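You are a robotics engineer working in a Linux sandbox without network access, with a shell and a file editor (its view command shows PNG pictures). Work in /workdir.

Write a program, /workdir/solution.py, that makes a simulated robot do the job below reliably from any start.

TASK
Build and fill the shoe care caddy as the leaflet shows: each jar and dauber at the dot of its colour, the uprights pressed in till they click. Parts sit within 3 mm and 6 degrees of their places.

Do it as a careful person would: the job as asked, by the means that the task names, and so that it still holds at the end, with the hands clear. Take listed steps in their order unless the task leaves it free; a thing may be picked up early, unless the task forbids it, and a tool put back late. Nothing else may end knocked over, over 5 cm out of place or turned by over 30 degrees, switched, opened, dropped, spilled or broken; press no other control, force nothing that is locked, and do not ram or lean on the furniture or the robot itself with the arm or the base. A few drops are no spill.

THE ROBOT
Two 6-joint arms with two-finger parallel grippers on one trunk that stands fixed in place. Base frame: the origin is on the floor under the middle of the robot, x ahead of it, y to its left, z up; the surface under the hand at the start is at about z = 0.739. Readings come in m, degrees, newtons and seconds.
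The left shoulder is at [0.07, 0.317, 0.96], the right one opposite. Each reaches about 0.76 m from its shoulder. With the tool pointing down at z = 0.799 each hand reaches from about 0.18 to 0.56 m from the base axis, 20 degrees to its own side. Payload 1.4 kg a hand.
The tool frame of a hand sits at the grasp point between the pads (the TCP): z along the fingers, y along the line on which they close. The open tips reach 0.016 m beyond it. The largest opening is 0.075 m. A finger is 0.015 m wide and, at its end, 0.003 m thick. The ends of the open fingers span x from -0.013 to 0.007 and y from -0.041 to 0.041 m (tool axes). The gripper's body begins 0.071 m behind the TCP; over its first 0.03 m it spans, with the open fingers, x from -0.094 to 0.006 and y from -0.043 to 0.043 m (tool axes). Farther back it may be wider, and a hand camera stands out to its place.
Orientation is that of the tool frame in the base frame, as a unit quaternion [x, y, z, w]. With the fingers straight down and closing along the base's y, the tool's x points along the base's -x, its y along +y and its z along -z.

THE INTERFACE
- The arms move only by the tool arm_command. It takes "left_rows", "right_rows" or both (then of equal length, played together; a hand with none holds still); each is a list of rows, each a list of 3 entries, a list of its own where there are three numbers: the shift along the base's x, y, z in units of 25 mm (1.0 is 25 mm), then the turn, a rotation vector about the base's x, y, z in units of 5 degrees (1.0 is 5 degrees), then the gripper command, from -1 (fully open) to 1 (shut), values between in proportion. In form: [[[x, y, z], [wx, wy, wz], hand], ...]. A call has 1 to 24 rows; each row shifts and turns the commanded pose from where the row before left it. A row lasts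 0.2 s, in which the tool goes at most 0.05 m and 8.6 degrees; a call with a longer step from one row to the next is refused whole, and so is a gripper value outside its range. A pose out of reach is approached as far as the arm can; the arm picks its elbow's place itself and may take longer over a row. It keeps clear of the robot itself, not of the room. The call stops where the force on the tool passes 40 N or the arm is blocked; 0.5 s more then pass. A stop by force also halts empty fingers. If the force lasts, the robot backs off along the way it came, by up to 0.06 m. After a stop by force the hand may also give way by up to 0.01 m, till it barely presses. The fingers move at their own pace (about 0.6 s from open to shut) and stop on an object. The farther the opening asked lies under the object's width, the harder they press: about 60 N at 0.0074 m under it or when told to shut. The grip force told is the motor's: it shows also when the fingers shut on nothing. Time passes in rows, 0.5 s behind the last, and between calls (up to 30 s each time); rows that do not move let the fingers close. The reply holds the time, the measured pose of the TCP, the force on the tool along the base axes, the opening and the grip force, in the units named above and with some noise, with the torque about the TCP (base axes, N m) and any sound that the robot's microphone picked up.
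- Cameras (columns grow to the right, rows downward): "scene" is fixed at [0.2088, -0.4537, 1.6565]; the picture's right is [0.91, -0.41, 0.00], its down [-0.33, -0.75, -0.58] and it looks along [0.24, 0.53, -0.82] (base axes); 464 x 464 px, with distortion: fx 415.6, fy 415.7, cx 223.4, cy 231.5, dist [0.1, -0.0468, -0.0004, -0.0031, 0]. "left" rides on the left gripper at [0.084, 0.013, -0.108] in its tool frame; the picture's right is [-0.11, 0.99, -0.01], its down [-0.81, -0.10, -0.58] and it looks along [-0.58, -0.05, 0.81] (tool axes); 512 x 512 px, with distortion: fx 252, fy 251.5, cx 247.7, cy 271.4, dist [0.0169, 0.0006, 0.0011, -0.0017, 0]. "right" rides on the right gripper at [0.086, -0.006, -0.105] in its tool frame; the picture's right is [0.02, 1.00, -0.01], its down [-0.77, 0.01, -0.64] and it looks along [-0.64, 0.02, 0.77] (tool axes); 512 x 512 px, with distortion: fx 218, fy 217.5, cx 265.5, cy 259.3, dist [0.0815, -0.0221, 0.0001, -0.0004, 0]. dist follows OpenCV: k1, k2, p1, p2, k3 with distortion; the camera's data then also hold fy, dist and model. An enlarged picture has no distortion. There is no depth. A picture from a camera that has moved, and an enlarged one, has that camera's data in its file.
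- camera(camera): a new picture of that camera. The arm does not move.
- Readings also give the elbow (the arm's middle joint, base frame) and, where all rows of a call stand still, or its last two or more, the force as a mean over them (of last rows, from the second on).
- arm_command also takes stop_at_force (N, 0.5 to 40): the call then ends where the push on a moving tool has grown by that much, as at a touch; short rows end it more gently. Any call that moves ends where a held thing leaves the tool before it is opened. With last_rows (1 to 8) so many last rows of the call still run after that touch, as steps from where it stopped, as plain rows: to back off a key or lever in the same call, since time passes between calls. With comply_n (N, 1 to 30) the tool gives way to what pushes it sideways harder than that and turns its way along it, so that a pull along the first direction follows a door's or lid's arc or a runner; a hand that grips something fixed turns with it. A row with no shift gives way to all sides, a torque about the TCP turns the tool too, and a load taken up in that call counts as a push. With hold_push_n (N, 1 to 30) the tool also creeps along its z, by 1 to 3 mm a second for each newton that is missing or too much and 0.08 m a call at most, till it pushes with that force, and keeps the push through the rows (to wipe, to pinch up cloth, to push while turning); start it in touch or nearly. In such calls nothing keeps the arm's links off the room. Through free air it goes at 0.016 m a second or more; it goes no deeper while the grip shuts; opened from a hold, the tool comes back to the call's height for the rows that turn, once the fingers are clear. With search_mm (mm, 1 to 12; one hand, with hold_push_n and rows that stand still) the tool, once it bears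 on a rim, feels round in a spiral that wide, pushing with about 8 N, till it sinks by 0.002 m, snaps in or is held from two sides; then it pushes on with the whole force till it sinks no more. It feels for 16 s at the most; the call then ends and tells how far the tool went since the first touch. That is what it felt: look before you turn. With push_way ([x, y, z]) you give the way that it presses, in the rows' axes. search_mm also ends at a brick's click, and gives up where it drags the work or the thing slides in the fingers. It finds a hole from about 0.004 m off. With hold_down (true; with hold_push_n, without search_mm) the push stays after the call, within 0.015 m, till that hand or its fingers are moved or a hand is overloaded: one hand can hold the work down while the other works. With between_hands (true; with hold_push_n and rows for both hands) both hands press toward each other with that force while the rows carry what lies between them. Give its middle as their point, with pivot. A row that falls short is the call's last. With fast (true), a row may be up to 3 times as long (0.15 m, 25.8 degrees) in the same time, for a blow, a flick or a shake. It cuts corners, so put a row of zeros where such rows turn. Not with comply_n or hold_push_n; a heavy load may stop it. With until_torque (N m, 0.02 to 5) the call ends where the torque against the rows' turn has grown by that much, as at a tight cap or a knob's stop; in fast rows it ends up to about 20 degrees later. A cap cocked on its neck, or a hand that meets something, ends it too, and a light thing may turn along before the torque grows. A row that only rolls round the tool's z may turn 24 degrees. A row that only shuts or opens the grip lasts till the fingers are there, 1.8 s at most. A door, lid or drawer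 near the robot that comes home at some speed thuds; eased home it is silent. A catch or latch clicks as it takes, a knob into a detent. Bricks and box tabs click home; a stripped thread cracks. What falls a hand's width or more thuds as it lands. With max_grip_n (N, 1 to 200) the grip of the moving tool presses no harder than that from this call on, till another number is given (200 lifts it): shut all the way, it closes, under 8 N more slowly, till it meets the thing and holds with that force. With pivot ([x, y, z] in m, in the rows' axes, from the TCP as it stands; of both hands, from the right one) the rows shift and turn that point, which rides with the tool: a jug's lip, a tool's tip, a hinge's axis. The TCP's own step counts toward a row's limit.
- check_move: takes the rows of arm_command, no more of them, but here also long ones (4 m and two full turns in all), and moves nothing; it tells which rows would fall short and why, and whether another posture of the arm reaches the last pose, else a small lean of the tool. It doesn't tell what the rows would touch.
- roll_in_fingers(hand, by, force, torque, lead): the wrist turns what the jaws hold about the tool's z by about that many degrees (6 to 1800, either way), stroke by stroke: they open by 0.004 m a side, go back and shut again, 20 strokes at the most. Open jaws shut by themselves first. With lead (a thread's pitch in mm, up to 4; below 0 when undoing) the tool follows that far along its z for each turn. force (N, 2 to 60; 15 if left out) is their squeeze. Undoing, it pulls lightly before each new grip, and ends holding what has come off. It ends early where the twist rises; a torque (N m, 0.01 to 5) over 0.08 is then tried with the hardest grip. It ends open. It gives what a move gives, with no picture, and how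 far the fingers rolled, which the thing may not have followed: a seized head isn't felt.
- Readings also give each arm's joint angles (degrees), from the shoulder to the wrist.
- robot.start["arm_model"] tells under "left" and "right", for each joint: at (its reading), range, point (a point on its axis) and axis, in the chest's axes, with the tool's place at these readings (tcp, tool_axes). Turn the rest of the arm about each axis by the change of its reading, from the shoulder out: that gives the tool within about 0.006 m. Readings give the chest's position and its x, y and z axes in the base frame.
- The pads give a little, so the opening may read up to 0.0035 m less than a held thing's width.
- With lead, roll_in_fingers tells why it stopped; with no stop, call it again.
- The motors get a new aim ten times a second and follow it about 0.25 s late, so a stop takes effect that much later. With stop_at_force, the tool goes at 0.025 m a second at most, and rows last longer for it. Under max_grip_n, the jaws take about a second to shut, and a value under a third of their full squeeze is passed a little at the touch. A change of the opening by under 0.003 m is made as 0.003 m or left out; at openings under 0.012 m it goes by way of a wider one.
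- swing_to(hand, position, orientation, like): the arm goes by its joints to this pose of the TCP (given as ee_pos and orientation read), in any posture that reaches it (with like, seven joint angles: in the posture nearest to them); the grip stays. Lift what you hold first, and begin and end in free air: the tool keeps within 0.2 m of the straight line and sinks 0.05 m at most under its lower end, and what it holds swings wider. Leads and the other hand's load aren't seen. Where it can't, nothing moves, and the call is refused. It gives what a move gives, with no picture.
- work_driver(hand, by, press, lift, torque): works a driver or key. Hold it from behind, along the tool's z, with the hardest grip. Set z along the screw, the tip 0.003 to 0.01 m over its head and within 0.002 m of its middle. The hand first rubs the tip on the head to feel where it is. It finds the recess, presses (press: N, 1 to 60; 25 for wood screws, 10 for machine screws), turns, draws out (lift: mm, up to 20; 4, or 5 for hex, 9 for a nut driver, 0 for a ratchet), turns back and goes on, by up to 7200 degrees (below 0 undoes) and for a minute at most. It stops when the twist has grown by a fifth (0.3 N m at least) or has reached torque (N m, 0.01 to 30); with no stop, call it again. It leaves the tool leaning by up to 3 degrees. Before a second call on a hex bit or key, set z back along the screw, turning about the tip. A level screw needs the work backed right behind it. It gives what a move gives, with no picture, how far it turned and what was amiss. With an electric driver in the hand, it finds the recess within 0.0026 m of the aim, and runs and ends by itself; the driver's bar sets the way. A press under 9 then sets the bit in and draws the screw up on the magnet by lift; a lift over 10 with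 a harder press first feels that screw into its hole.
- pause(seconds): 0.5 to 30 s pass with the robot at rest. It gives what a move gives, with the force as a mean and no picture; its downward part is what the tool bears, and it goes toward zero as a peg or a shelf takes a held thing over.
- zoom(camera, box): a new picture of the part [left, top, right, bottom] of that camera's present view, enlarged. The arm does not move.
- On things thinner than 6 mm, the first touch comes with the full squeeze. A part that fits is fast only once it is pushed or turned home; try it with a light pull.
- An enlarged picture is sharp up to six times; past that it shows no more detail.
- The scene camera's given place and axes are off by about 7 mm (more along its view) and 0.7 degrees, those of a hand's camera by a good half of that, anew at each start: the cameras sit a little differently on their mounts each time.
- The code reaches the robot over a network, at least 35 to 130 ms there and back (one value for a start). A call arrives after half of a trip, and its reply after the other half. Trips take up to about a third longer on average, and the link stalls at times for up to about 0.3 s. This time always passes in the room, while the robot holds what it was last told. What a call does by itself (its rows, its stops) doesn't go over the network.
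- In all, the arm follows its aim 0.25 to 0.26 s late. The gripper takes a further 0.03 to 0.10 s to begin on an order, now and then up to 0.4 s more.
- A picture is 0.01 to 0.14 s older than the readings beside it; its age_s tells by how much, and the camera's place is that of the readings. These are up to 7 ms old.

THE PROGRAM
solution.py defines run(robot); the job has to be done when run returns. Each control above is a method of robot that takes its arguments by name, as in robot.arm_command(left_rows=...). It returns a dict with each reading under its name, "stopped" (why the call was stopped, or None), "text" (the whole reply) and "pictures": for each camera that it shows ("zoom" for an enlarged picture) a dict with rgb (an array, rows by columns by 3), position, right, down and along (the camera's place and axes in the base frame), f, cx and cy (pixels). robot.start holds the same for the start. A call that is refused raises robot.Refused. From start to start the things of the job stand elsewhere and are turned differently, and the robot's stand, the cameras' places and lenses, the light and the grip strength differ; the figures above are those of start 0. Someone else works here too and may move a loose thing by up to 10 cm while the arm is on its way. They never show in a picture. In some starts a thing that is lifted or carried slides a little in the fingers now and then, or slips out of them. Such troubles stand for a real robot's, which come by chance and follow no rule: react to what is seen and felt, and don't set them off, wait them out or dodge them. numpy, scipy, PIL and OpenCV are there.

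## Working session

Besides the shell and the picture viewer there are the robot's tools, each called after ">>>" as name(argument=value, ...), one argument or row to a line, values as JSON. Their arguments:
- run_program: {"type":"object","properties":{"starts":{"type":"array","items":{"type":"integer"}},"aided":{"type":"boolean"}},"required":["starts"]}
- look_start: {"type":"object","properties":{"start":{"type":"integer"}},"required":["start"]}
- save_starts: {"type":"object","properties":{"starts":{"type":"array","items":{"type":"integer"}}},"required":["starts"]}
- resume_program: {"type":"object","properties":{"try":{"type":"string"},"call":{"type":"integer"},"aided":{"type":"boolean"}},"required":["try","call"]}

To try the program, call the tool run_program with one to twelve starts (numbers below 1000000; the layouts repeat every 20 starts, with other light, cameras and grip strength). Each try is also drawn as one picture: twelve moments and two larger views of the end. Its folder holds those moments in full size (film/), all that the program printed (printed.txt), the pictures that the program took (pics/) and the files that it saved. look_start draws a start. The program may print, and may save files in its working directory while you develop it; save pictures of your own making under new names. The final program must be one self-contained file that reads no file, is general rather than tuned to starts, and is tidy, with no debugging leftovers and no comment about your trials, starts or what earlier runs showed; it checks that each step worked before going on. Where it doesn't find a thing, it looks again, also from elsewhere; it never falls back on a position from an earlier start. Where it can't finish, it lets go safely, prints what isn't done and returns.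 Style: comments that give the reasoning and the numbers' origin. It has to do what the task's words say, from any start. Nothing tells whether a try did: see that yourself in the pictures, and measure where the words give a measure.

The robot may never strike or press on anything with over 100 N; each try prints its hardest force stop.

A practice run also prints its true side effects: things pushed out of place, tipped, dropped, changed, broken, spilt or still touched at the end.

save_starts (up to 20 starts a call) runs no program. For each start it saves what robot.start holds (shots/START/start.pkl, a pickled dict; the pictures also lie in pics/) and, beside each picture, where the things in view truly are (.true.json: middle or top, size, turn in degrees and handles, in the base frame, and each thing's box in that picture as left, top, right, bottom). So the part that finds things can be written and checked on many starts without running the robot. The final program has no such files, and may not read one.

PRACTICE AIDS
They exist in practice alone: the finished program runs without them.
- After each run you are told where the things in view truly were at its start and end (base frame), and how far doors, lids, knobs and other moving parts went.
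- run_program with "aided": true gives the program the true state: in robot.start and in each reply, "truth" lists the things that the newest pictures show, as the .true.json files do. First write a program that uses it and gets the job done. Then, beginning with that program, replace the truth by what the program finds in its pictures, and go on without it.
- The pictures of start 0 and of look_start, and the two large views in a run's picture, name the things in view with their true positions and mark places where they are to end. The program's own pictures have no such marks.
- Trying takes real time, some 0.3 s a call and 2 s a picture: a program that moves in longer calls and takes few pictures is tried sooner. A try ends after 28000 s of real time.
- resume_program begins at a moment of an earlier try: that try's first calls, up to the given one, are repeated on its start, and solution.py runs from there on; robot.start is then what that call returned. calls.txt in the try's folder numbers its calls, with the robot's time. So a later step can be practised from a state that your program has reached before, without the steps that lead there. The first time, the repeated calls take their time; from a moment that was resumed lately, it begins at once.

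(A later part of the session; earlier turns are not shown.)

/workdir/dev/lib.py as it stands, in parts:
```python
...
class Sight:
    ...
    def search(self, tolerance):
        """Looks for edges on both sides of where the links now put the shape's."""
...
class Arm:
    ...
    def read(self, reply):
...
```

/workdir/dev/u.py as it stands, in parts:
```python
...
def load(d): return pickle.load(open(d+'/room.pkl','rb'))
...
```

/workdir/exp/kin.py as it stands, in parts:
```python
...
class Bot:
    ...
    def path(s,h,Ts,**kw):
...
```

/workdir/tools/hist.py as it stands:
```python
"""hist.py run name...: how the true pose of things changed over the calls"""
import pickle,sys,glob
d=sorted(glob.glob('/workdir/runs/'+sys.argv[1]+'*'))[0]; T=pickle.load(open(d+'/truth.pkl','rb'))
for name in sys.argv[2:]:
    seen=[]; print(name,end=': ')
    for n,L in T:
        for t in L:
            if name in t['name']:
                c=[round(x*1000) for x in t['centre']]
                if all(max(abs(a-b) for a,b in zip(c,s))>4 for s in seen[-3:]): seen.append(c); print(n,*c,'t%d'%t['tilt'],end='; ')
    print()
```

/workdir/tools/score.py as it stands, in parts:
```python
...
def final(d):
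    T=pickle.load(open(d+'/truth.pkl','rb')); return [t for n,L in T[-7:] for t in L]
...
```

>>> run_program(
  starts=[104,106,111,113,96,114],
  aided=true,
)

```text
start 104: the program ran to its end; ended at 1727 s after 1180 calls; force stops 0; side effects: none; picture: runs/048_start104/film.png
truly, at the start (base frame, m): caddy box middle [0.462, -0.029, 0.754], turned 89.0 degrees; long divider middle [0.469, -0.313, 0.755], turned -90.0 degrees; short divider middle [0.384, -0.313, 0.755], turned -180.0 degrees; short divider middle [0.426, -0.313, 0.755], turned 179.0 degrees; shine brush middle [0.525, -0.475, 0.759], turned 171.0 degrees; handle bar middle [0.699, 0.125, 0.744], turned 88.0 degrees; black cream jar middle [0.413, 0.395, 0.759], turned 107.0 degrees; black cream dauber middle [0.486, 0.175, 0.793], turned -103.0 degrees; brown cream jar middle [0.628, 0.36, 0.759], turned 34.0 degrees; brown cream dauber middle [0.493, 0.292, 0.793], turned 17.0 degrees; red cream jar middle [0.724, 0.326, 0.759], turned -93.0 degrees; red cream dauber middle [0.49, 0.233, 0.793], turned -170.0 degrees; peg middle [0.641, -0.196, 0.747], turned -91.0 degrees; peg middle [0.64, -0.246, 0.747], turned -91.0 degrees; upright middle [0.562, 0.277, 0.82], turned 86.0 degrees; upright middle [0.556, 0.181, 0.82], turned 86.0 degrees
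truly, at the end (base frame, m): caddy box middle [0.401, -0.029, 0.754], turned 25.0 degrees; long divider middle [0.405, -0.036, 0.758], turned 25.0 degrees; short divider middle [0.385, -0.08, 0.758], turned 25.0 degrees; short divider middle [0.45, -0.05, 0.758], turned 25.0 degrees; shine brush middle [0.389, -0.005, 0.768], turned -155.0 degrees; handle bar middle [0.405, -0.037, 0.875], turned 25.0 degrees; black cream jar middle [0.355, -0.098, 0.768], turned -3.0 degrees; black cream dauber middle [0.306, 0.006, 0.796], turned -124.0 degrees; brown cream jar middle [0.421, -0.069, 0.768], turned 14.0 degrees; brown cream dauber middle [0.371, 0.036, 0.796], turned -33.0 degrees; red cream jar middle [0.485, -0.039, 0.768], turned -97.0 degrees; red cream dauber middle [0.436, 0.067, 0.796], turned -101.0 degrees; peg middle [0.291, -0.097, 0.888], turned 25.0 degrees; peg middle [0.526, 0.011, 0.888], turned 23.0 degrees; upright middle [0.522, 0.018, 0.824], turned 25.0 degrees; upright middle [0.288, -0.091, 0.824], turned 25.0 degrees

start 106: the program ran to its end; ended at 1660 s after 1168 calls; force stops 0; side effects: none; picture: runs/048_start106/film.png
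truly, at the start (base frame, m): caddy box middle [0.396, -0.03, 0.754], turned 5.0 degrees; long divider middle [0.449, -0.309, 0.755], turned -89.0 degrees; short divider middle [0.364, -0.311, 0.755], turned -179.0 degrees; short divider middle [0.407, -0.31, 0.755], turned -179.0 degrees; shine brush middle [0.291, -0.418, 0.759], turned -175.0 degrees; handle bar middle [0.655, 0.125, 0.743], turned -107.0 degrees; black cream jar middle [0.551, 0.402, 0.759], turned -56.0 degrees; black cream dauber middle [0.44, 0.218, 0.792], turned -101.0 degrees; brown cream jar middle [0.42, 0.404, 0.759], turned 45.0 degrees; brown cream dauber middle [0.477, 0.33, 0.792], turned 144.0 degrees; red cream jar middle [0.664, 0.343, 0.759], turned -175.0 degrees; red cream dauber middle [0.458, 0.274, 0.792], turned 125.0 degrees; peg middle [0.528, -0.249, 0.747], turned -87.0 degrees; peg middle [0.53, -0.295, 0.747], turned -87.0 degrees; upright middle [0.539, 0.298, 0.82], turned 72.0 degrees; upright middle [0.509, 0.206, 0.82], turned 72.0 degrees
truly, at the end (base frame, m): caddy box middle [0.396, -0.03, 0.754], turned 5.0 degrees; long divider middle [0.396, -0.039, 0.758], turned 5.0 degrees; short divider middle [0.363, -0.073, 0.758], turned 5.0 degrees; short divider middle [0.435, -0.067, 0.758], turned 5.0 degrees; shine brush middle [0.393, -0.003, 0.767], turned -175.0 degrees; handle bar middle [0.397, -0.038, 0.875], turned 5.0 degrees; black cream jar middle [0.327, -0.081, 0.767], turned -81.0 degrees; black cream dauber middle [0.317, 0.037, 0.796], turned 67.0 degrees; brown cream jar middle [0.399, -0.074, 0.767], turned -71.0 degrees; brown cream dauber middle [0.39, 0.043, 0.796], turned 88.0 degrees; red cream jar middle [0.472, -0.069, 0.767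], turned 159.0 degrees; red cream dauber middle [0.462, 0.049, 0.796], turned 10.0 degrees; peg middle [0.268, -0.056, 0.889], turned 5.0 degrees; peg middle [0.527, -0.038, 0.889], turned 3.0 degrees; upright middle [0.267, -0.049, 0.824], turned 5.0 degrees; upright middle [0.526, -0.028, 0.824], turned 5.0 degrees

start 111: the program ran to its end; ended at 1621 s after 1150 calls; force stops 0; side effects: none; picture: runs/048_start111/film.png
truly, at the start (base frame, m): caddy box middle [0.415, 0.005, 0.755], turned -122.0 degrees; long divider middle [0.525, -0.354, 0.756], turned -113.0 degrees; short divider middle [0.456, -0.314, 0.756], turned 157.0 degrees; short divider middle [0.492, -0.33, 0.756], turned 157.0 degrees; shine brush middle [0.318, -0.387, 0.759], turned -78.0 degrees; handle bar middle [0.661, 0.064, 0.745], turned -97.0 degrees; black cream jar middle [0.42, 0.396, 0.759], turned -175.0 degrees; black cream dauber middle [0.499, 0.309, 0.79], turned -74.0 degrees; brown cream jar middle [0.705, 0.373, 0.759], turned 134.0 degrees; brown cream dauber middle [0.503, 0.2, 0.79], turned 165.0 degrees; red cream jar middle [0.712, 0.248, 0.759], turned -95.0 degrees; red cream dauber middle [0.501, 0.254, 0.79], turned -13.0 degrees; peg middle [0.619, -0.27, 0.749], turned -72.0 degrees; peg middle [0.635, -0.321, 0.749], turned -72.0 degrees; upright middle [0.564, 0.302, 0.816], turned -90.0 degrees; upright middle [0.567, 0.212, 0.816], turned 92.0 degrees
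truly, at the end (base frame, m): caddy box middle [0.415, 0.005, 0.755], turned -123.0 degrees; long divider middle [0.408, 0.009, 0.759], turned -123.0 degrees; short divider middle [0.402, 0.053, 0.759], turned -123.0 degrees; short divider middle [0.366, -0.003, 0.759], turned -123.0 degrees; shine brush middle [0.436, -0.008, 0.767], turned 58.0 degrees; handle bar middle [0.409, 0.009, 0.867], turned -123.0 degrees; black cream jar middle [0.416, 0.084, 0.767], turned 123.0 degrees; black cream dauber middle [0.508, 0.025, 0.793], turned -107.0 degrees; brown cream jar middle [0.38, 0.026, 0.767], turned 147.0 degrees; brown cream dauber middle [0.472, -0.032, 0.793], turned 118.0 degrees; red cream jar middle [0.344, -0.03, 0.767], turned -178.0 degrees; red cream dauber middle [0.436, -0.088, 0.793], turned -31.0 degrees; peg middle [0.467, 0.113, 0.879], turned -117.0 degrees; peg middle [0.338, -0.089, 0.879], turned -122.0 degrees; upright middle [0.344, -0.092, 0.819], turned -122.0 degrees; upright middle [0.473, 0.11, 0.819], turned 58.0 degrees

start 113: the program ran to its end; ended at 1821 s after 1215 calls; force stops 0; side effects: none; picture: runs/048_start113/film.png
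truly, at the start (base frame, m): caddy box middle [0.465, -0.01, 0.75], turned -142.0 degrees; long divider middle [0.541, -0.221, 0.751], turned -94.0 degrees; short divider middle [0.466, -0.216, 0.751], turned 176.0 degrees; short divider middle [0.504, -0.219, 0.751], turned 176.0 degrees; shine brush middle [0.389, -0.342, 0.754], turned -140.0 degrees; handle bar middle [0.685, 0.062, 0.741], turned 100.0 degrees; black cream jar middle [0.471, 0.414, 0.754], turned 107.0 degrees; black cream dauber middle [0.504, 0.19, 0.784], turned -98.0 degrees; brown cream jar middle [0.29, 0.316, 0.754], turned -19.0 degrees; brown cream dauber middle [0.485, 0.238, 0.784], turned -97.0 degrees; red cream jar middle [0.647, 0.252, 0.754], turned -79.0 degrees; red cream dauber middle [0.467, 0.286, 0.784], turned -133.0 degrees; peg middle [0.637, -0.226, 0.745], turned -130.0 degrees; peg middle [0.604, -0.264, 0.745], turned -130.0 degrees; upright middle [0.527, 0.299, 0.808], turned 111.0 degrees; upright middle [0.557, 0.22, 0.808], turned 111.0 degrees
truly, at the end (base frame, m): caddy box middle [0.356, 0.032, 0.75], turned 6.0 degrees; long divider middle [0.357, 0.024, 0.754], turned 6.0 degrees; short divider middle [0.328, -0.006, 0.754], turned 6.0 degrees; short divider middle [0.391, 0.0, 0.754], turned 5.0 degrees; shine brush middle [0.353, 0.054, 0.762], turned -174.0 degrees; handle bar middle [0.357, 0.024, 0.856], turned -175.0 degrees; black cream jar middle [0.299, -0.013, 0.762], turned -22.0 degrees; black cream dauber middle [0.287, 0.089, 0.787], turned 43.0 degrees; brown cream jar middle [0.359, -0.007, 0.762], turned -118.0 degrees; brown cream dauber middle [0.35, 0.095, 0.787], turned 59.0 degrees; red cream jar middle [0.423, 0.0, 0.762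], turned -73.0 degrees; red cream dauber middle [0.412, 0.101, 0.787], turned 38.0 degrees; peg middle [0.47, 0.028, 0.868], turned 5.0 degrees; peg middle [0.245, 0.006, 0.868], turned 6.0 degrees; upright middle [0.469, 0.035, 0.811], turned 6.0 degrees; upright middle [0.244, 0.013, 0.811], turned 6.0 degrees

start 96: the program ran to its end; ended at 1862 s after 1280 calls; force stops 0; side effects: none; picture: runs/048_start96/film.png
truly, at the start (base frame, m): caddy box middle [0.447, -0.04, 0.753], turned 170.0 degrees; long divider middle [0.417, -0.296, 0.749], turned -102.0 degrees; short divider middle [0.31, -0.271, 0.754], turned 172.0 degrees; short divider middle [0.351, -0.277, 0.754], turned 172.0 degrees; shine brush middle [0.346, -0.48, 0.757], turned -20.0 degrees; handle bar middle [0.641, 0.014, 0.742], turned 80.0 degrees; black cream jar middle [0.464, 0.345, 0.757], turned -105.0 degrees; black cream dauber middle [0.497, 0.236, 0.79], turned -73.0 degrees; brown cream jar middle [0.682, 0.308, 0.757], turned 111.0 degrees; brown cream dauber middle [0.466, 0.188, 0.79], turned -24.0 degrees; red cream jar middle [0.772, 0.239, 0.757], turned -126.0 degrees; red cream dauber middle [0.434, 0.141, 0.79], turned -13.0 degrees; peg middle [0.691, -0.331, 0.746], turned -118.0 degrees; peg middle [0.667, -0.376, 0.746], turned -118.0 degrees; upright middle [0.547, 0.19, 0.817], turned 56.0 degrees; upright middle [0.496, 0.112, 0.817], turned 56.0 degrees
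truly, at the end (base frame, m): caddy box middle [0.378, -0.038, 0.753], turned 171.0 degrees; long divider middle [0.38, -0.03, 0.757], turned 171.0 degrees; short divider middle [0.419, -0.006, 0.757], turned 171.0 degrees; short divider middle [0.35, 0.006, 0.757], turned 171.0 degrees; shine brush middle [0.375, -0.064, 0.766], turned -10.0 degrees; handle bar middle [0.379, -0.03, 0.87], turned -9.0 degrees; black cream jar middle [0.454, -0.009, 0.766], turned -144.0 degrees; black cream dauber middle [0.436, -0.12, 0.793], turned -84.0 degrees; brown cream jar middle [0.385, 0.004, 0.766], turned 57.0 degrees; brown cream dauber middle [0.367, -0.108, 0.793], turned -168.0 degrees; red cream jar middle [0.316, 0.015, 0.766], turned 165.0 degrees; red cream dauber middle [0.298, -0.097, 0.793], turned 113.0 degrees; peg middle [0.504, -0.044, 0.883], turned -166.0 degrees; peg middle [0.257, -0.005, 0.883], turned 170.0 degrees; upright middle [0.503, -0.05, 0.82], turned -9.0 degrees; upright middle [0.256, -0.01, 0.82], turned -9.0 degrees

start 114: the program ran to its end; ended at 1874 s after 1233 calls; force stops 0; side effects: none; picture: runs/048_start114/film.png
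truly, at the start (base frame, m): caddy box middle [0.513, -0.052, 0.753], turned -107.0 degrees; long divider middle [0.492, -0.324, 0.754], turned -93.0 degrees; short divider middle [0.413, -0.33, 0.754], turned 177.0 degrees; short divider middle [0.453, -0.331, 0.754], turned 177.0 degrees; shine brush middle [0.521, -0.492, 0.758], turned 1.0 degrees; handle bar middle [0.65, -0.059, 0.743], turned -99.0 degrees; black cream jar middle [0.416, 0.352, 0.758], turned -168.0 degrees; black cream dauber middle [0.421, 0.19, 0.789], turned -112.0 degrees; brown cream jar middle [0.698, 0.314, 0.758], turned -107.0 degrees; brown cream dauber middle [0.471, 0.286, 0.789], turned -28.0 degrees; red cream jar middle [0.549, 0.352, 0.758], turned 140.0 degrees; red cream dauber middle [0.446, 0.238, 0.789], turned -110.0 degrees; peg middle [0.606, -0.288, 0.748], turned -120.0 degrees; peg middle [0.579, -0.334, 0.748], turned -120.0 degrees; upright middle [0.523, 0.247, 0.814], turned 62.0 degrees; upright middle [0.482, 0.168, 0.814], turned 62.0 degrees
truly, at the end (base frame, m): caddy box middle [0.36, -0.01, 0.753], turned 41.0 degrees; long divider middle [0.366, -0.016, 0.757], turned 41.0 degrees; short divider middle [0.36, -0.06, 0.757], turned 41.0 degrees; short divider middle [0.41, -0.016, 0.757], turned 41.0 degrees; shine brush middle [0.344, 0.01, 0.765], turned 41.0 degrees; handle bar middle [0.365, -0.016, 0.865], turned -139.0 degrees; black cream jar middle [0.336, -0.084, 0.766], turned 23.0 degrees; black cream dauber middle [0.266, -0.003, 0.792], turned 53.0 degrees; brown cream jar middle [0.388, -0.04, 0.766], turned -60.0 degrees; brown cream dauber middle [0.316, 0.041, 0.792], turned -77.0 degrees; red cream jar middle [0.438, 0.003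, 0.766], turned 91.0 degrees; red cream dauber middle [0.367, 0.085, 0.792], turned 126.0 degrees; peg middle [0.46, 0.057, 0.877], turned 41.0 degrees; peg middle [0.28, -0.099, 0.877], turned 42.0 degrees; upright middle [0.275, -0.094, 0.817], turned 42.0 degrees; upright middle [0.456, 0.063, 0.817], turned 41.0 degrees
```

```bash
cd /workdir; N=1200 tools/L 048; for d in runs/048*; do echo $d; grep -A1 "^DRAW" $d/log.txt | grep -v '^--' | tr -s ' '; done
```

```text
048_start104 .................|557ja L5.8 .|950ba Linf {DRAW 962 r x-129 el45 y-0.6 (-92,-206,-26)} .|1039pe R2.7 {!! 1079 heard: pop} |1101pe R2.7 {!! 1145 heard: pop} {The caddy is built and filled.}
lo0.9 br1.1 ba0.7 sh0.4 up1.0 pe1.7 sh0.5 up0.3 pe1.6 ja1.7 da1.2 ja1.5 da1.1 ja0.9 da0.5
048_start106 ...............|454ja Linf .|937ba Linf {DRAW 945 l x0 el53 y0.6 (-50,47,9)} .|949ba L5.2 |1092pe R2.0 (SEATED 0.94 [ 1.1 -0.2 2.1 -0.9 -2.7 -0.]) {The caddy is built and filled.}
lo0.9 br0.8 ba0.7 sh0.3 up1.0 pe1.6 sh0.7 up1.0 pe3.8 ja0.9 da0.5 ja1.0 da0.4 ja1.3 da0.2
048_start111 ...............|883ba Linf {DRAW 894 r x-120 el53 y-0.2 (-136,-194,-34)} .|899ba R1.8 {!! 944 heard: pop} |972pe R3.8 {!! 1027 heard: pop} |1071pe R2.5 {The caddy is built and filled.}
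lo0.6 br0.6 ba0.8 sh0.5 up1.2 pe2.3!t34,y6 sh0.4 up1.5 pe2.1 ja1.4 da1.0 ja1.5 da0.9 ja1.1 da1.2
048_start113 ................|475ja L1.7 (SEATED 0.9 [-1.1.9 0.5 0.3 -0.3 0.]) |965ba Linf (LAST LOOK 0.0 [-3.5 -0.7 -0.-0.0.1.]) {DRAW 968 l x37 el53 y0.6 (-67,-18,36)} {bar is not where it was.} (ba42) .|1008ba L5.3 {DRAW 1016 l x0 el65 y-0.4 (-64,-4,0)} .|1143pe R4.0 (SEATED 0.9 [-1.3 1.7 0.5 -0.0.0.]) {The caddy is built and filled.}
lo0.8 br1.3 ba0.8 sh0.6 up0.3 pe0.7 sh0.8 up1.5 pe2.2 ja1.9 da0.8 ja1.3 da0.8 ja0.4 da1.0
048_start114 ................|494ja L5.5 .|558ja Linf .|1037ba R9.5 {DRAW 1045 r x0 el53 y-0.4 (-122,-19,-15)} .|1049ba R1.8 {!! 1101 heard: pop} |1155pe R2.4 {The caddy is built and filled.}
lo0.9 br1.5 ba0.9 sh1.2 up0.4 pe1.0 sh0.9 up0.9 pe0.9 ja0.8 da0.6 ja1.6 da0.6 ja1.3 da1.1
048_start96 ................|548ja L5.8 .|991ba R8.4 {DRAW 1000 r x-125 el62 y0.4 (-89,-158,-22)} .|1074pe R9.1via .|1176pe R8.4via .|1208pe L2.0 {The caddy is built and filled.}
lo0.7 br1.2 ba0.4 sh0.8 up0.9 pe1.8!t81,y23 sh0.7 up0.9 pe2.1 ja2.2 da1.5 ja0.4 da0.6 ja0.5 da0.6
runs/048_start104
DRAW 962 r x-129 el45 y-0.6 (-92,-206,-26)
CLOSE bar 0.94 [8. 0. 1.]
runs/048_start106
DRAW 945 l x0 el53 y0.6 (-50,47,9)
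CLOSE bar 0.95 [ 2. -4. -3.]
runs/048_start111
DRAW 894 r x-120 el53 y-0.2 (-136,-194,-34)
CLOSE bar 0.94 [-18. 10. 9.]
runs/048_start113
DRAW 968 l x37 el53 y0.6 (-67,-18,36)
Trouble: the bar is not where it was.
DRAW 1016 l x0 el65 y-0.4 (-64,-4,0)
CLOSE bar 0.97 [ 2. -3. 3.]
runs/048_start114
DRAW 1045 r x0 el53 y-0.4 (-122,-19,-15)
CLOSE bar 0.91 [ 9. 20. -4.]
runs/048_start96
DRAW 1000 r x-125 el62 y0.4 (-89,-158,-22)
CLOSE bar 0.96 [ 7. -1. 1.]
```

```bash
cd /workdir && cat tools/score.py; tools/L 048_start106 1090 1168; python tools/hist.py 048_start113 "handle bar" | tail -12; python tools/hist.py 048_start106 peg | tail -12
```

```text
"""score.py run...: true end errors in the box frame (aided drv runs)"""
import pickle,sys,glob,numpy as np
def goals():
    G=[('long divider',0,-8,21.7),('brush',0,24.8,30.3),('bar',0,-8,130.5)]
    for s in(-1,1): G+=[('short divider',s*33.7,-37.2,21.7),('upright',s*121,-8,83.1),('peg',s*121,-14.65,144.3)]
    for x in(-67.45,0,67.45): G+=[('jar',x,-41.1,30.5),('dauber',x,67.9,57)]
    return G
def errors(things):
    b=[t for t in things if t['name']=='caddy box'][-1]; s=b['size'][0]/277.5*1000; a=np.radians(b['yaw']); out=[]
    P=np.array([t['centre'] for t in things])*1000-np.array(b['centre'])*1000+(0,0,18*s)
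    P=P@np.array([[np.cos(a),-np.sin(a),0],[np.sin(a),np.cos(a),0],[0,0,1]])
    for n,*g in goals():
        c=[(np.linalg.norm(p-np.multiply(g,s)),*(p-np.multiply(g,s)),t['tilt'],0 if n in('jar','dauber') else (t['yaw']-b['yaw']+90)%180-90) for p,t in zip(P,things) if t['name'].endswith(n)]
        out.append((n,*(min(c) if c else [np.nan]*6)))
    return out
def final(d):
    T=pickle.load(open(d+'/truth.pkl','rb')); return [t for n,L in T[-7:] for t in L]
if __name__=='__main__':
    for d in sorted(x for a in sys.argv[1:] for x in glob.glob('/workdir/runs/'+a+'*')):
        print(d[14:],*['%s%.1f'%(n[:2],e)+('!t%d,y%d'%(t,y) if max(t*(n!='peg'),abs(y))>3 else '') for n,e,_,_,_,t,y in errors(final(d)) if e<30])
CHECKPOINT 1092 peg cpu 330
PLAN 2.0 right False
LAST LOOK 1.0 [ 0.5 -2.3 1. -0. -0.1 -0.3]
GRASP 15.6 17.2
 1109 off 0.1 -1.1 55.6 rot -0.1 -0.2 -0.0 push 0 0 0 m 92 94 91 94 92 -
 1115 off -1.1 0.7 38.6 rot -0.1 0.2 0.0 push -4 1 1 m 95 92 87 94 96 -
 1121 off 0.6 -0.1 36.9 rot 0.1 -0.0 0.0 push -4 1 -1 m 97 94 86 94 97 -
 1124 off 1.1 -0.0 31.6 rot -0.0 -0.3 -0.0 push -1 0 0 m 96 94 87 94 97 -
 1127 off 0.2 -0.9 25.5 rot 0.2 -0.7 0.0 push -1 1 1 m 96 95 90 94 97 -
 1130 off -0.5 0.4 20.5 rot 0.2 0.5 -0.0 push -0 1 1 m 96 96 90 93 96 -
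 1133 off 0.3 -0.7 16.9 rot -0.4 0.1 0.0 push -1 1 0 m 98 95 88 94 95 -
 1136 off 0.2 0.2 12.6 rot -0.2 -0.1 -0.0 push -1 1 -0 m 99 97 88 95 95 -
 1139 off 1.0 0.1 3.8 rot 0.2 -1.8 0.0 push -1 1 1 m 99 73 86 89 97 -
 1142 off 1.2 -0.1 0.4 rot -0.1 -1.6 -0.0 push -1 1 1 m 97 79 86 87 96 -
SEATED 0.94 [ 1.1 -0.2 2.1 -0.9 -2.7 -0. ]
SEATED 0.83 [ 0.7 -0.3 0.8 -0.2 0.1 0. ]
SEATED 0.84 [-0.6 -0.3 0.6 -0.3 -0. -0. ]
SEATED 0.88 [ 1. -0.6 0.6 -0.2 0. 0. ]
SEATED 0.78 [-0.2 0.8 0.7 0.7 0. 0. ]
The caddy is built and filled.
handle bar: 1 685 62 741 t0; 565 616 31 741 t0; 566 597 23 741 t0; 1015 535 17 741 t0; 1034 530 20 748 t1; 1035 537 16 771 t0; 1036 536 16 781 t0; 1037 413 71 1021 t9; 1038 349 30 982 t1; 1039 356 24 909 t0; 1043 356 26 893 t0; 1062 356 24 887 t1; 1065 356 24 880 t0; 1071 356 24 870 t0; 1077 357 24 859 t0; 
peg: 1 528 -249 747 t0; 1 530 -295 747 t0; 1046 529 -250 760 t1; 1047 529 -251 771 t1; 1048 529 -251 792 t1; 1048 531 -296 747 t9; 1050 276 -114 888 t1; 1055 268 -98 889 t1; 1060 271 -93 889 t1; 1060 531 -296 747 t9; 1064 270 -88 888 t1; 1070 270 -79 889 t1; 1073 268 -73 889 t1; 1073 531 -296 747 t9; 1076 268 -68 890 t1; 1082 268 -59 889 t1; 1101 531 -298 760 t9; 1102 532 -298 771 t9; 1103 532 -298 792 t9; 1104 268 -56 889 t3; 1104 535 -104 879 t22; 1105 534 -95 885 t23; 1110 530 -75 896 t25; 1111 268 -56 889 t3; 1111 530 -73 889 t24; 1122 529 -67 890 t24; 1125 529 -61 889 t24; 1126 268 -56 889 t3; 1128 528 -56 889 t24; 1134 527 -48 889 t24; 1137 527 -42 889 t24; 1138 268 -56 889 t3; 
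```

```bash
cd /workdir && cat src/75_seat.py; sed -n 1,45p src/25_kit.py
```

```text
# ------------------------------------------------------------------------------------------------
# Seating. The fits leave half a millimetre, less than the arms can be trusted for, so both cameras
# measure the part against the box at every step.
# ------------------------------------------------------------------------------------------------
# Jaws centre and square what they hold; it is free only to shift and turn between the pads.
CREEP_SPREAD = spread((1.5, 0.3, 1.5), (0.3, 2, 0.3))      # from one look to the next
GRIP_SPREAD = spread((2.5, 1.2, 2.5), (1, 3, 1))           # as it was taken
SLIP_SPREAD = spread((7, 1.2, 7), (4, 12, 1.5))            # when it has slid or cocked in the fingers
BOX_SPREAD = spread((2, 2, 0.01), (0.001, 0.001, 1))
SEATED_SPREAD = spread(0.8, 0.7)
LOADED_CAMERA_SPREAD = spread(2, 0.5)
PUSHES = (10, 16, 22, 28, 33)       # N; a push fit takes up to about 25, and the robot stops a call at 40
CLEAR_OF_TENON = 40 * MM            # an opening; a finger that rubs tilts an upright out of its catch


class Watch:
    """A picture from each hand, with the box and the given parts in it fitted to both."""

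    def __init__(self, room, points, parts):
        self.room = room
        self.views = {arm: arm.look_at(points, 0.035) for arm in room.arms}
        self.cameras = {arm: Link(view.pose, LOADED_CAMERA_SPREAD) for arm, view in self.views.items()}
        for widening, tries in ((1, 1), (4, 12)):
            self.box = Link(room.box.pose, widening * BOX_SPREAD)
            self.chains = {room.box: [self.box]} | {part: self.seated_chain(part) for part in parts}
            if best_of(tries, self.box, self.links(), lambda: self.fit(3 * MM, *self.chains), 0.7) > 0.5:
                return
        raise Trouble("the box is not where it was")

    def seated_chain(self, part, widening=1):
        seat = inverse(self.room.box.pose) @ seat_of(self.room, part)
        return [self.box, Link(seat, widening * SEATED_SPREAD)]

    def links(self):
        return [*self.cameras.values(), *(chain[-1] for chain in self.chains.values())]

    def fit(self, tolerance, *judged):
        """Fits all things together, and returns the match of those to be judged."""
        hiding = {*self.room.obstacles(), *(arm.held for arm in self.views if arm.held)}
        sights = {thing: [Sight(view, thing.shape, self.cameras[arm], chain, hiding - {thing})
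                          for arm, view in self.views.items()] for thing, chain in self.chains.items()}
        fit(sum(sights.values(), []), tolerance)
        # Each camera tells what the other one cannot, so the far one counts as much as the near one.
        sights = [sight for thing in judged for sight in sights[thing]]
        return np.average([match([sight]) for sight in sights],
                          weights=[np.clip(len(sight.points), 1, 60) ** 2 for sight in sights])

    def add(self, part, chain, tries, enough):
        """Fits one more part, which hangs on this chain of links. Returns its match."""
        self.chains[part] = chain
        best_of(tries, chain[-1], self.links(), lambda: self.fit(2 * MM, part), enough)
        part.pose = chain[0].pose @ chain[1].pose
        return self.fit(0.8 * MM, part)

    def grip_link(self, arm, sigma):
        """The link from a hand's camera to the part that it holds."""
        to_camera = inverse(self.views[arm].pose) @ arm.tool
        return Link(to_camera @ arm.held.in_hand, sigma, to_camera @ shift(PAD * MM * UP))

    def add_held(self, arm, sigmas, enough=0.9):
        """Fits the part in a hand, allowing it ever more freedom till it matches well enough."""
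        part, results = arm.held, []
        for sigma in sigmas:
            grip = self.grip_link(arm, sigma)
            tries = 40 if sigma is SLIP_SPREAD else 8
            edges = self.add(part, [self.cameras[arm], grip], tries, enough)
            # More freedom always matches a little better, so it has to earn its place.
            results.append((edges - 0.04 * len(results), grip))
            if results[-1][0] > enough - 0.05:
                break
        grip = max(results, key=lambda result: result[0])[1]
        edges = self.add(part, [self.cameras[arm], grip], 1, enough)
        if edges < 0.35:
            raise Trouble(f"the {part.name} does not sit in the hand as it did")
        part.in_hand = inverse(arm.tool) @ self.views[arm].pose @ grip.pose
        return edges

    def check_slot(self, arm):
        """Its rack hides most of a short divider's slot; in the hand it is plain to see."""
        part, in_hand, matches = arm.held, arm.held.in_hand, []
        for part.in_hand in (in_hand @ END_FOR_END, in_hand):
            matches.append(self.add(part, [self.cameras[arm], self.grip_link(arm, GRIP_SPREAD)], 12, 1))
        print("SLOT", np.round(matches, 2))
        if matches[0] > matches[1] + 0.02:
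            part.in_hand = in_hand @ END_FOR_END
            raise Trouble(f"the {part.name} has its slot at the other end")

    def note_poses(self):
        for thing, chain in self.chains.items():
            thing.pose = functools.reduce(np.matmul, [link.pose for link in chain])


def seat_of(room, part):
    """The part's seat, turned to whichever of the poses that look alike is nearest to the part's."""
    seat = room.box.pose @ part.goal
    turn, count = heading(inverse(seat) @ part.pose), len(part.kind.turns)
    if count <= 2:
        turn = np.rint(turn * count / (2 * np.pi)) * 2 * np.pi / count
    return seat @ spin(Z, turn)


def is_in_place(room, part, share):
    """Whether a part is within this share of the 3 mm and 6 degrees that the task allows.

    Height is what the cameras measure worst, and a part that was felt to bear has no error in it.
    """
    middle = shift(part.shape.middle)
    miss = difference(seat_of(room, part) @ middle, part.pose @ middle)
    return length(miss[:3] * (1, 1, 0.6)) < share * 3 * MM and length(miss[3:]) < share * 6 * DEG


def leading_end(part):
    return part.shape.corners[part.shape.corners[:, Z] < 0.5 * MM]


def seat_for_grip(room, arm):
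    """The seat of the held part, turned as suits the way it is held."""
    choice = room.arms.index(arm), 0
    stop = seat_stop(room, arm.held, present_grip(arm), room.box.pose, [])
    return stop.pose_for(choice)


def carry_to_seat(room, arm):
    """Brings the part over its seat, and posts the other hand to watch."""
    part, grip, seat = arm.held, inverse(arm.held.in_hand), seat_for_grip(room, arm)
    # What has to be watched is how a part enters its guides, or, if it has none, how it comes to rest.
    poses = seat @ shift(np.outer((part.kind.entry * part.kind.guided, 0, part.kind.entry + HOVER), UP))
    postures = arm.joints_for(np.array([*poses @ grip, seat @ grip @ BACKED_OFF]))
    points = part.kind.balls[::3, :3]
    if part.kind.guided:
        points = np.vstack([points, np.resize(leading_end(part), (len(part.kind.balls) // 2, 3))])
    room.park(arm.other)
    room.travel(arm, postures[2])
    go_and_view(room, arm.other, apply(poses[0], points + 2 * MM * UP),
                eyes=[(arm.frames(postures[0])[-1] @ arm.mount)[:3, 3]],
                other=arm.balls(postures, arm.width))
    arm.settle(poses[2] @ grip, 2 * MM)


def wiggle(arm, frame, radius):
    """Three circles about the frame's z axis; they find an opening, and break the friction in it."""
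    angles = np.linspace(0, 6 * np.pi, 23)
    steps = spin(Z, angles)[:, :3, X] * radius * np.abs(np.sin(angles / 6))[:, None] ** 0.5
    arm.play(shift(steps @ frame[:3, :3].T) @ arm.aim)


def press_till_click(arm, free_lead, wanted, hardest=PUSHES[-1]):
    """Presses the upright in the jaws down till so many catches hold. Returns the last push."""
    start, push = arm.tool, 0
    for force in PUSHES:
        if arm.catches.holding < wanted and force <= hardest:
            joints, push = arm.joints_for(shift((arm.tool - start)[Z, 3] * UP) @ start), force
            arm.play([arm.pressing(joints, -each * UP) for each in (force - 3, force)])
    # Rocking frees an upright that is canted, but it would lever out one that has clicked before.
    if arm.catches.holding < wanted and arm.held:
        wiggle(arm, np.eye(4), 3 * MM)
    # Ease off in stages, or the wrist swings back.
    arm.play([advance(arm.stated_tool, free_lead + share * (arm.lead - free_lead))
              for share in (0.7, 0.4, 0.1)])
    arm.play([advance(arm.stated_tool, free_lead)])
    return push


def press_home(room, upright, wanted):
    """Takes a seated upright by its tenon and presses it a little harder than it needed at first.

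    Returns whether the hand got away from it without levering it out again.
    """
    holds = holds_at(room, upright, upright.pose, [upright])
    cost, leg = slide_leg(room, upright, holds, upright.pose, upright.pose, [upright])
    if np.isinf(cost):
        raise Trouble("there is no way to press an upright again")
    close_in(room, upright, leg)
    free_lead = leg.arm.lead
    grasp(leg.arm, upright, leg.grip)
    leg.arm.held = None
    press_till_click(leg.arm, free_lead, wanted, upright.click_force + 6)
    holding = room.catches.holding
    let_go(leg.arm, CLEAR_OF_TENON)
    check_seated(room, upright)
    return room.catches.holding >= holding


class Fitting:
    """A held part on its way into its seat. Heights count from the seat, along the way in."""

    def __init__(self, room, arm):
        self.room, self.arm, self.part = room, arm, arm.held
        self.entry, self.play = self.part.kind.entry, self.part.kind.play
        self.free_lead = arm.lead
        self.expected = 0.98        # the match that the part should reach
        self.look(GRIP_SPREAD)

    def look(self, sigma=CREEP_SPREAD):
        room, arm, part = self.room, self.arm, self.part
        part.pose = arm.tool @ part.in_hand
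        watch = Watch(room, part.corners, part.mates)
        # Shade lowers the match as the part goes in, but only slowly; a sudden drop is a slip.
        self.expected = max(watch.add_held(arm, [sigma, SLIP_SPREAD], self.expected - 0.08),
                            self.expected - 0.03)
        if part.kind.name == "short divider" and sigma is GRIP_SPREAD:
            watch.check_slot(arm)
        watch.note_poses()
        # The mates have play in their own seats, and the part has to follow their tops.
        leans = [place(mate.pose - seat_of(room, mate), mate.shape.size * UP) for mate in part.mates]
        seat = shift(np.mean(leans or [0 * UP], 0)) @ seat_of(room, part)
        # The seat is counted from the part as it was seen, so that the arm's remaining error drops out.
        self.seat = arm.tool @ part.in_hand @ inverse(part.pose) @ seat

    def offsets(self):
        """Of the part's leading end from where it belongs: as last seen, plus what the arm did since."""
        end = leading_end(self.part)
        return apply(inverse(self.seat) @ self.arm.tool @ self.part.in_hand, end) - end

    @property
    def height(self):
        return self.offsets()[:, Z].mean()

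    @property
    def aside(self):
        return length(self.offsets()[:, :2]).max()

    def tool_for(self, height):
        return self.seat @ shift(height * UP) @ inverse(self.part.in_hand)

    def push(self):
        """The lead that contact has built up, in the seat's axes; 10 mm are 3 to 7 N."""
        return (self.arm.lead - self.free_lead)[:3] @ self.seat[:3, :3]

    def relax(self):
        self.arm.play([advance(self.arm.stated_tool, self.free_lead)])

    def draw_out(self):
        """Straight back without turning, since the part may still be in its guides."""
        self.relax()
        way = self.seat[:3, Z] * max(self.entry + 6 * MM - self.height, 0)
        self.arm.glide(shift(way) @ self.arm.tool, 4 * MM)
        self.expected = 0.98
        self.look(GRIP_SPREAD)

    def line_up(self, height):
        """Brings the part square over its opening. Fine moves hunt, so a few are as good as many."""
        arm = self.arm
        if arm.room(arm.joints_for(np.array([self.tool_for(0), self.tool_for(height)]))).min() < 0:
            raise Trouble(f"the wrist cannot turn the {self.part.name} square as it sits in the hand")
        arm.settle(self.tool_for(height + 3 * MM), 1.2 * MM)
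        self.look()
        for _ in range(3):
            if self.aside > self.play:
                arm.settle(self.tool_for(height), 0.6 * MM)
                self.look()
        self.free_lead = arm.lead
        if self.aside > self.play + 3 * MM:
            raise arm.mishap(f"the {self.part.name} does not line up with its seat")

    def push_in(self, bottom):
        """Goes in by steps. False if the part hangs up before it is down to the given height."""
        # No floor stops a peg, and the joints slip by half a millimetre too far, so it is aimed short.
        deepest, enough = np.array((0.4, 1.1) if self.part.kind.name == "peg" else (-2, 0.5)) * MM
        lined_up, stalls = self.tool_for(0), 0
        for _ in range(25):
            before = self.height
            self.arm.glide(self.tool_for(max(self.height - 5 * MM, deepest)), 2.5 * MM)
            self.look()
            if self.height < enough or (self.height < bottom and self.push()[Z] < -4 * MM):
                return True
            if self.height > max(before - MM, bottom):
                wiggle(self.arm, self.seat, (3 + 1.5 * stalls) * MM)
                self.look()
            stalls = stalls + 1 if self.height > max(before - MM, bottom) else 0
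            jammed = stalls > 2 or length(self.push()[:2]) > 10 * MM or self.push()[Z] < -20 * MM
            if jammed or length(difference(lined_up, self.tool_for(0))[3:]) > 10 * DEG:
                break
        return self.height < bottom

    def lower(self):
        """No walls guide a jar or the brush, so it is centred while it barely clears the floor."""
        for height, rounds in ((9 * MM, 1), (1.5 * MM, 4)):
            for allowed in np.linspace(0.8, 1.6, rounds) * MM:
                for _ in range(6):
                    # Once it bears on something, more corrections would only drag the box along.
                    if length(self.push()) > 12 * MM:
                        height = self.height + 1.5 * MM
                        self.relax()
                    if self.aside > allowed or abs(self.height - height) > 1.5 * MM:
                        self.arm.correct(self.tool_for(height))
                self.look()
                if self.aside < allowed + 0.3 * MM and self.height < height + 2 * MM:
                    break
        return self.height < 7 * MM


def check_seated(room, part, share=0.75):
    """Measures a part against the box. A quarter of the task's tolerance is kept for the error of that."""
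    watch = Watch(room, part.corners, part.mates)
    edges = watch.add(part, [watch.box, Link(part.local, 2 * SEATED_SPREAD)], 6, 0.85)
    watch.note_poses()
    print("SEATED", round(edges, 2), (twist(inverse(seat_of(room, part)) @ part.pose) / spread(1, 1)).round(1))
    return edges > 0.35 and is_in_place(room, part, share)


def seat_part(room, arm):
    """Puts the held part in, lets go, and looks whether it sits right."""
    fitting, part, wanted = Fitting(room, arm), arm.held, room.catches.holding + 1
    # An upright's catch holds it about 1.5 mm up until it is pressed.
    bottom = {"upright": 3.5, "peg": 1.8}.get(part.kind.name, 2.5) * MM
    for _ in range(4):
        fitting.line_up(fitting.entry + 2.5 * MM)
        if fitting.push_in(bottom) if part.kind.guided else fitting.lower():
            break
        fitting.draw_out()
    else:
        raise arm.mishap(f"the {part.name} hangs up short of its seat")
    clicks = part.kind.name == "upright"
    if clicks:
        part.click_force = max(press_till_click(arm, fitting.free_lead, wanted), PUSHES[0])
    elif part.kind.guided:
        fitting.relax()
    silent = clicks and room.catches.holding < wanted
    part.tie_to(room.box)
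    let_go(arm, CLEAR_OF_TENON * clicks)
    if not check_seated(room, part):
        raise Trouble(f"the {part.name} does not sit in its place")
    if silent:
        raise Trouble("the upright did not click")
    part.done = True


def is_still_seated(room, part):
    """Looks at a part with both hands, from up to three pairs of places."""
    points, eyes = apply(part.pose, part.kind.balls[:, :3]), []
    for _ in range(3):
        for arm in room.arms:
            go_and_view(room, arm, points, [part], eyes[-2:])
            eyes.append((arm.tool @ arm.mount)[:3, 3])
        # Taking it out again has its risks too, so less is kept for the measuring error than at first.
        if check_seated(room, part, 0.9):
            return True
    return False
# ------------------------------------------------------------------------------------------------
# The kit, in mm as measured in enlarged pictures, for a box 277.5 mm long. All parts of a kit share
# one scale, which the calibration finds. The box's frame lies under its middle, with x along it and
# y towards the thick wall. Each part's frame lies at the end that goes in first, with z out of it.
# ------------------------------------------------------------------------------------------------
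BOX_LENGTH, BOX_WIDTH, BOX_HEIGHT, BOX_FLOOR = 277.5, 161.8, 36.0, 7.8
SPINE_Y = -8.0                      # the line of the long divider, the uprights and the bar
SHORT_X, MORTISE_X = 33.7, 121.0
DOT_X = (-67.45, 0.0, 67.45)        # the jars' dots and the daubers' holes
JAR_Y, BRUSH_Y, DAUBER_Y = -41.1, 24.8, 67.9
SMALL_DOT_OFFSET = 16.1             # from a dauber's hole to its dot, along x


def box_shape(scale):
    inside = (BOX_FLOOR, BOX_HEIGHT)
    hollows = [(-98.7, 98.7, -70.9, 55.1, *inside),
               (-103.55, 103.55, SPINE_Y - 3.15, SPINE_Y + 3.15, *inside)]
    for side in (-1, 1):
        hollows += [(side * SHORT_X - 3.15, side * SHORT_X + 3.15, -75.7, -70.9, *inside),
                    (side * MORTISE_X - 8.3, side * MORTISE_X + 8.3,
                     SPINE_Y - 20.4, SPINE_Y + 20.4, *inside)]
    body = (-BOX_LENGTH / 2, BOX_LENGTH / 2, -BOX_WIDTH / 2, BOX_WIDTH / 2, 0, BOX_HEIGHT)
    marks = [mark for x in DOT_X for mark in (
        ring((x, DAUBER_Y, BOX_HEIGHT), 5.3),
        ring((x + SMALL_DOT_OFFSET, DAUBER_Y, BOX_HEIGHT), 5.2),
        ring((x, JAR_Y, BOX_FLOOR), 11.65))]
    wood = blocks([body], hollows)
    # The contact shadow blurs the edges that lie on the table, so they are left out.
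    wood.edges = wood.edges[wood.edges[:, :2, Z].any(1)]
    return Shape(scale, wood, *marks)


DIVIDER_THICKNESS, DIVIDER_HEIGHT = 4.7, 28.0
SHORT_SLOT_Y = 29.2                 # the slot of a short divider, from its middle
SHOULDER, PEG_HOLE, UPRIGHT_HEIGHT = 114.7, 136.2, 149.9
BAR_WIDTH, BAR_THICKNESS = 35.8, 16.0
PEG_SHAFT = 41.1
PEG_TIP_Y = 21.7                    # beyond the spine; the head is then 1.5 mm short of the bar
RACK_FLOOR = 4.7                    # parts in a rack stand this far above the table
CREAMS = ("red", "brown", "black")
ON_FACE, ON_SIDE, UPSIDE_DOWN = spin(Y, 90 * DEG), spin(X, 90 * DEG), spin(X, 180 * DEG)
END_FOR_END = spin(Z, 180 * DEG)
FLIPS = np.array([np.eye(4), UPSIDE_DOWN, END_FOR_END, UPSIDE_DOWN @ END_FOR_END])
```

```bash
cd /workdir && cat > dev/t77.py <<'E'
"""pegs: true offset from their uprights, against the program's last measures"""
import sys,glob,re,pickle,numpy as np
sys.path.insert(0,'/workdir/tools'); from score import final
np.set_printoptions(precision=1,suppress=True,linewidth=200)
R=[];M=[]
for d in sorted(x for a in sys.argv[1:] for x in glob.glob('/workdir/runs/'+a+'*')):
    try: T=final(d); L=open(d+'/log.txt').read()
    except Exception: continue
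    b=[t for t in T if t['name']=='caddy box'][-1]; s=b['size'][0]/277.5*1000; a=np.radians(b['yaw'])
    U={tuple(t['centre']) for t in T if t['name']=='upright'}; P={tuple(t['centre']) for t in T if t['name']=='peg'}
    for p in P:
        for u in U:
            v=(np.subtract(p,u)*1000)@np.array([[np.cos(a),-np.sin(a),0],[np.sin(a),np.cos(a),0],[0,0,1]])-np.array([0,-6.65,61.2])*s
            if np.linalg.norm(v)<8: R.append(v)
    for blk in L.split('CHECKPOINT')[1:]:
        if ' peg ' in blk[:12]:
            m=re.search(r'off \S+ \S+ (\S+) rot.*\n(?:!!.*\n)*SEATED \S+ \[(.*)\]',blk)
            if m: M.append([float(m[1]),float(m[2].split()[2])])
R=np.array(R);M=np.array(M)
print(len(R),R.mean(0),R.std(0)); print(np.sort(R[:,1])); print(np.sort(np.linalg.norm(R,axis=1))[-12:])
print(len(M),M.mean(0),M.std(0)); print(np.sort(M[:,0])); print(np.sort(M[:,1]))
E
python dev/t77.py 041 042 043 044 048; ls shots/0 start0; python - <<'E'
import json
d=json.load(open(sorted(__import__('glob').glob('/workdir/shots/0/pics/*scene.true.json'))[0]))
print(str(d)[:900])
E
```

```text
72 [ 0.   0.1 -0.8] [0.6 0.9 0.4]
[-2.9 -2.1 -1.5 -1.3 -1.3 -1.2 -1.  -0.9 -0.9 -0.8 -0.8 -0.8 -0.6 -0.6 -0.5 -0.5 -0.5 -0.5 -0.4 -0.4 -0.4 -0.3 -0.3 -0.1 -0.1 -0.1 -0.1 -0.1 -0.  -0.  -0.   0.1  0.1  0.1  0.1  0.1  0.1  0.2  0.3
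  0.3  0.3  0.4  0.4  0.4  0.4  0.4  0.4  0.5  0.5  0.6  0.6  0.7  0.7  0.8  0.8  0.8  0.8  0.8  0.9  0.9  0.9  0.9  0.9  1.   1.1  1.3  1.3  1.4  1.7  1.8  1.8  1.8]
[1.9 1.9 1.9 1.9 1.9 1.9 2.  2.  2.3 2.3 2.6 3. ]
72 [-0.3 -0.2] [0.9 0.9]
[-2.6 -2.2 -2.1 -1.9 -1.9 -1.8 -1.6 -1.5 -1.4 -1.4 -1.3 -1.2 -1.2 -1.2 -1.1 -1.1 -1.1 -1.1 -0.9 -0.8 -0.8 -0.7 -0.6 -0.6 -0.5 -0.5 -0.5 -0.4 -0.4 -0.4 -0.4 -0.4 -0.4 -0.3 -0.3 -0.2 -0.2 -0.2 -0.1
 -0.1 -0.1 -0.1 -0.1 -0.1  0.1  0.1  0.1  0.1  0.1  0.2  0.4  0.4  0.4  0.4  0.4  0.4  0.4  0.5  0.5  0.6  0.6  0.7  0.7  0.7  0.8  0.8  0.9  1.   1.   1.1  1.1  1.8]
[-2.1 -2.  -1.8 -1.6 -1.6 -1.5 -1.5 -1.5 -1.4 -1.3 -1.3 -1.2 -1.2 -1.1 -1.1 -1.  -0.9 -0.9 -0.9 -0.9 -0.8 -0.7 -0.7 -0.7 -0.7 -0.7 -0.5 -0.5 -0.4 -0.4 -0.3 -0.3 -0.3 -0.3 -0.2 -0.2 -0.2 -0.2 -0.2
 -0.2 -0.2 -0.1 -0.1 -0.1 -0.1 -0.1 -0.1 -0.1 -0.   0.1  0.1  0.1  0.2  0.3  0.3  0.3  0.3  0.5  0.7  0.7  0.8  0.8  0.9  0.9  0.9  1.2  1.2  1.3  1.3  1.6  1.7  2.1]
shots/0:
pics
start.pkl

start0:
pics
{'time_s': 0.0, 'things': [{'name': 'caddy box', 'centre': [0.378, 0.208, 0.758], 'size': [0.294, 0.171, 0.038], 'yaw': -174.0, 'tilt': 0, 'foot_top_z': [0.739, 0.777], 'box': [110, 177, 238, 274]}, {'name': 'long divider', 'centre': [0.431, -0.074, 0.759], 'size': [0.218, 0.005, 0.03], 'yaw': -118.0, 'tilt': 0, 'foot_top_z': [0.744, 0.774], 'box': [235, 259, 241, 327]}, {'name': 'short divider', 'centre': [0.348, -0.05, 0.759], 'size': [0.005, 0.08, 0.03], 'yaw': 152.0, 'tilt': 0, 'foot_top_z': [0.744, 0.774], 'box': [199, 288, 204, 325]}, {'name': 'short divider', 'centre': [0.385, -0.069, 0.759], 'size': [0.005, 0.08, 0.03], 'yaw': 152.0, 'tilt': 0, 'foot_top_z': [0.744, 0.774], 'box': [217, 289, 222, 326]}, {'name': 'shine brush', 'centre': [0.682, -0.233, 0.763], 'size': [0.195,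 0.049, 0.048], 'yaw': -178.0, 'tilt': 0, 'foot_top_z': [0.739, 0.787], 'box': [328, 290, 409, 333]}, {'na
```

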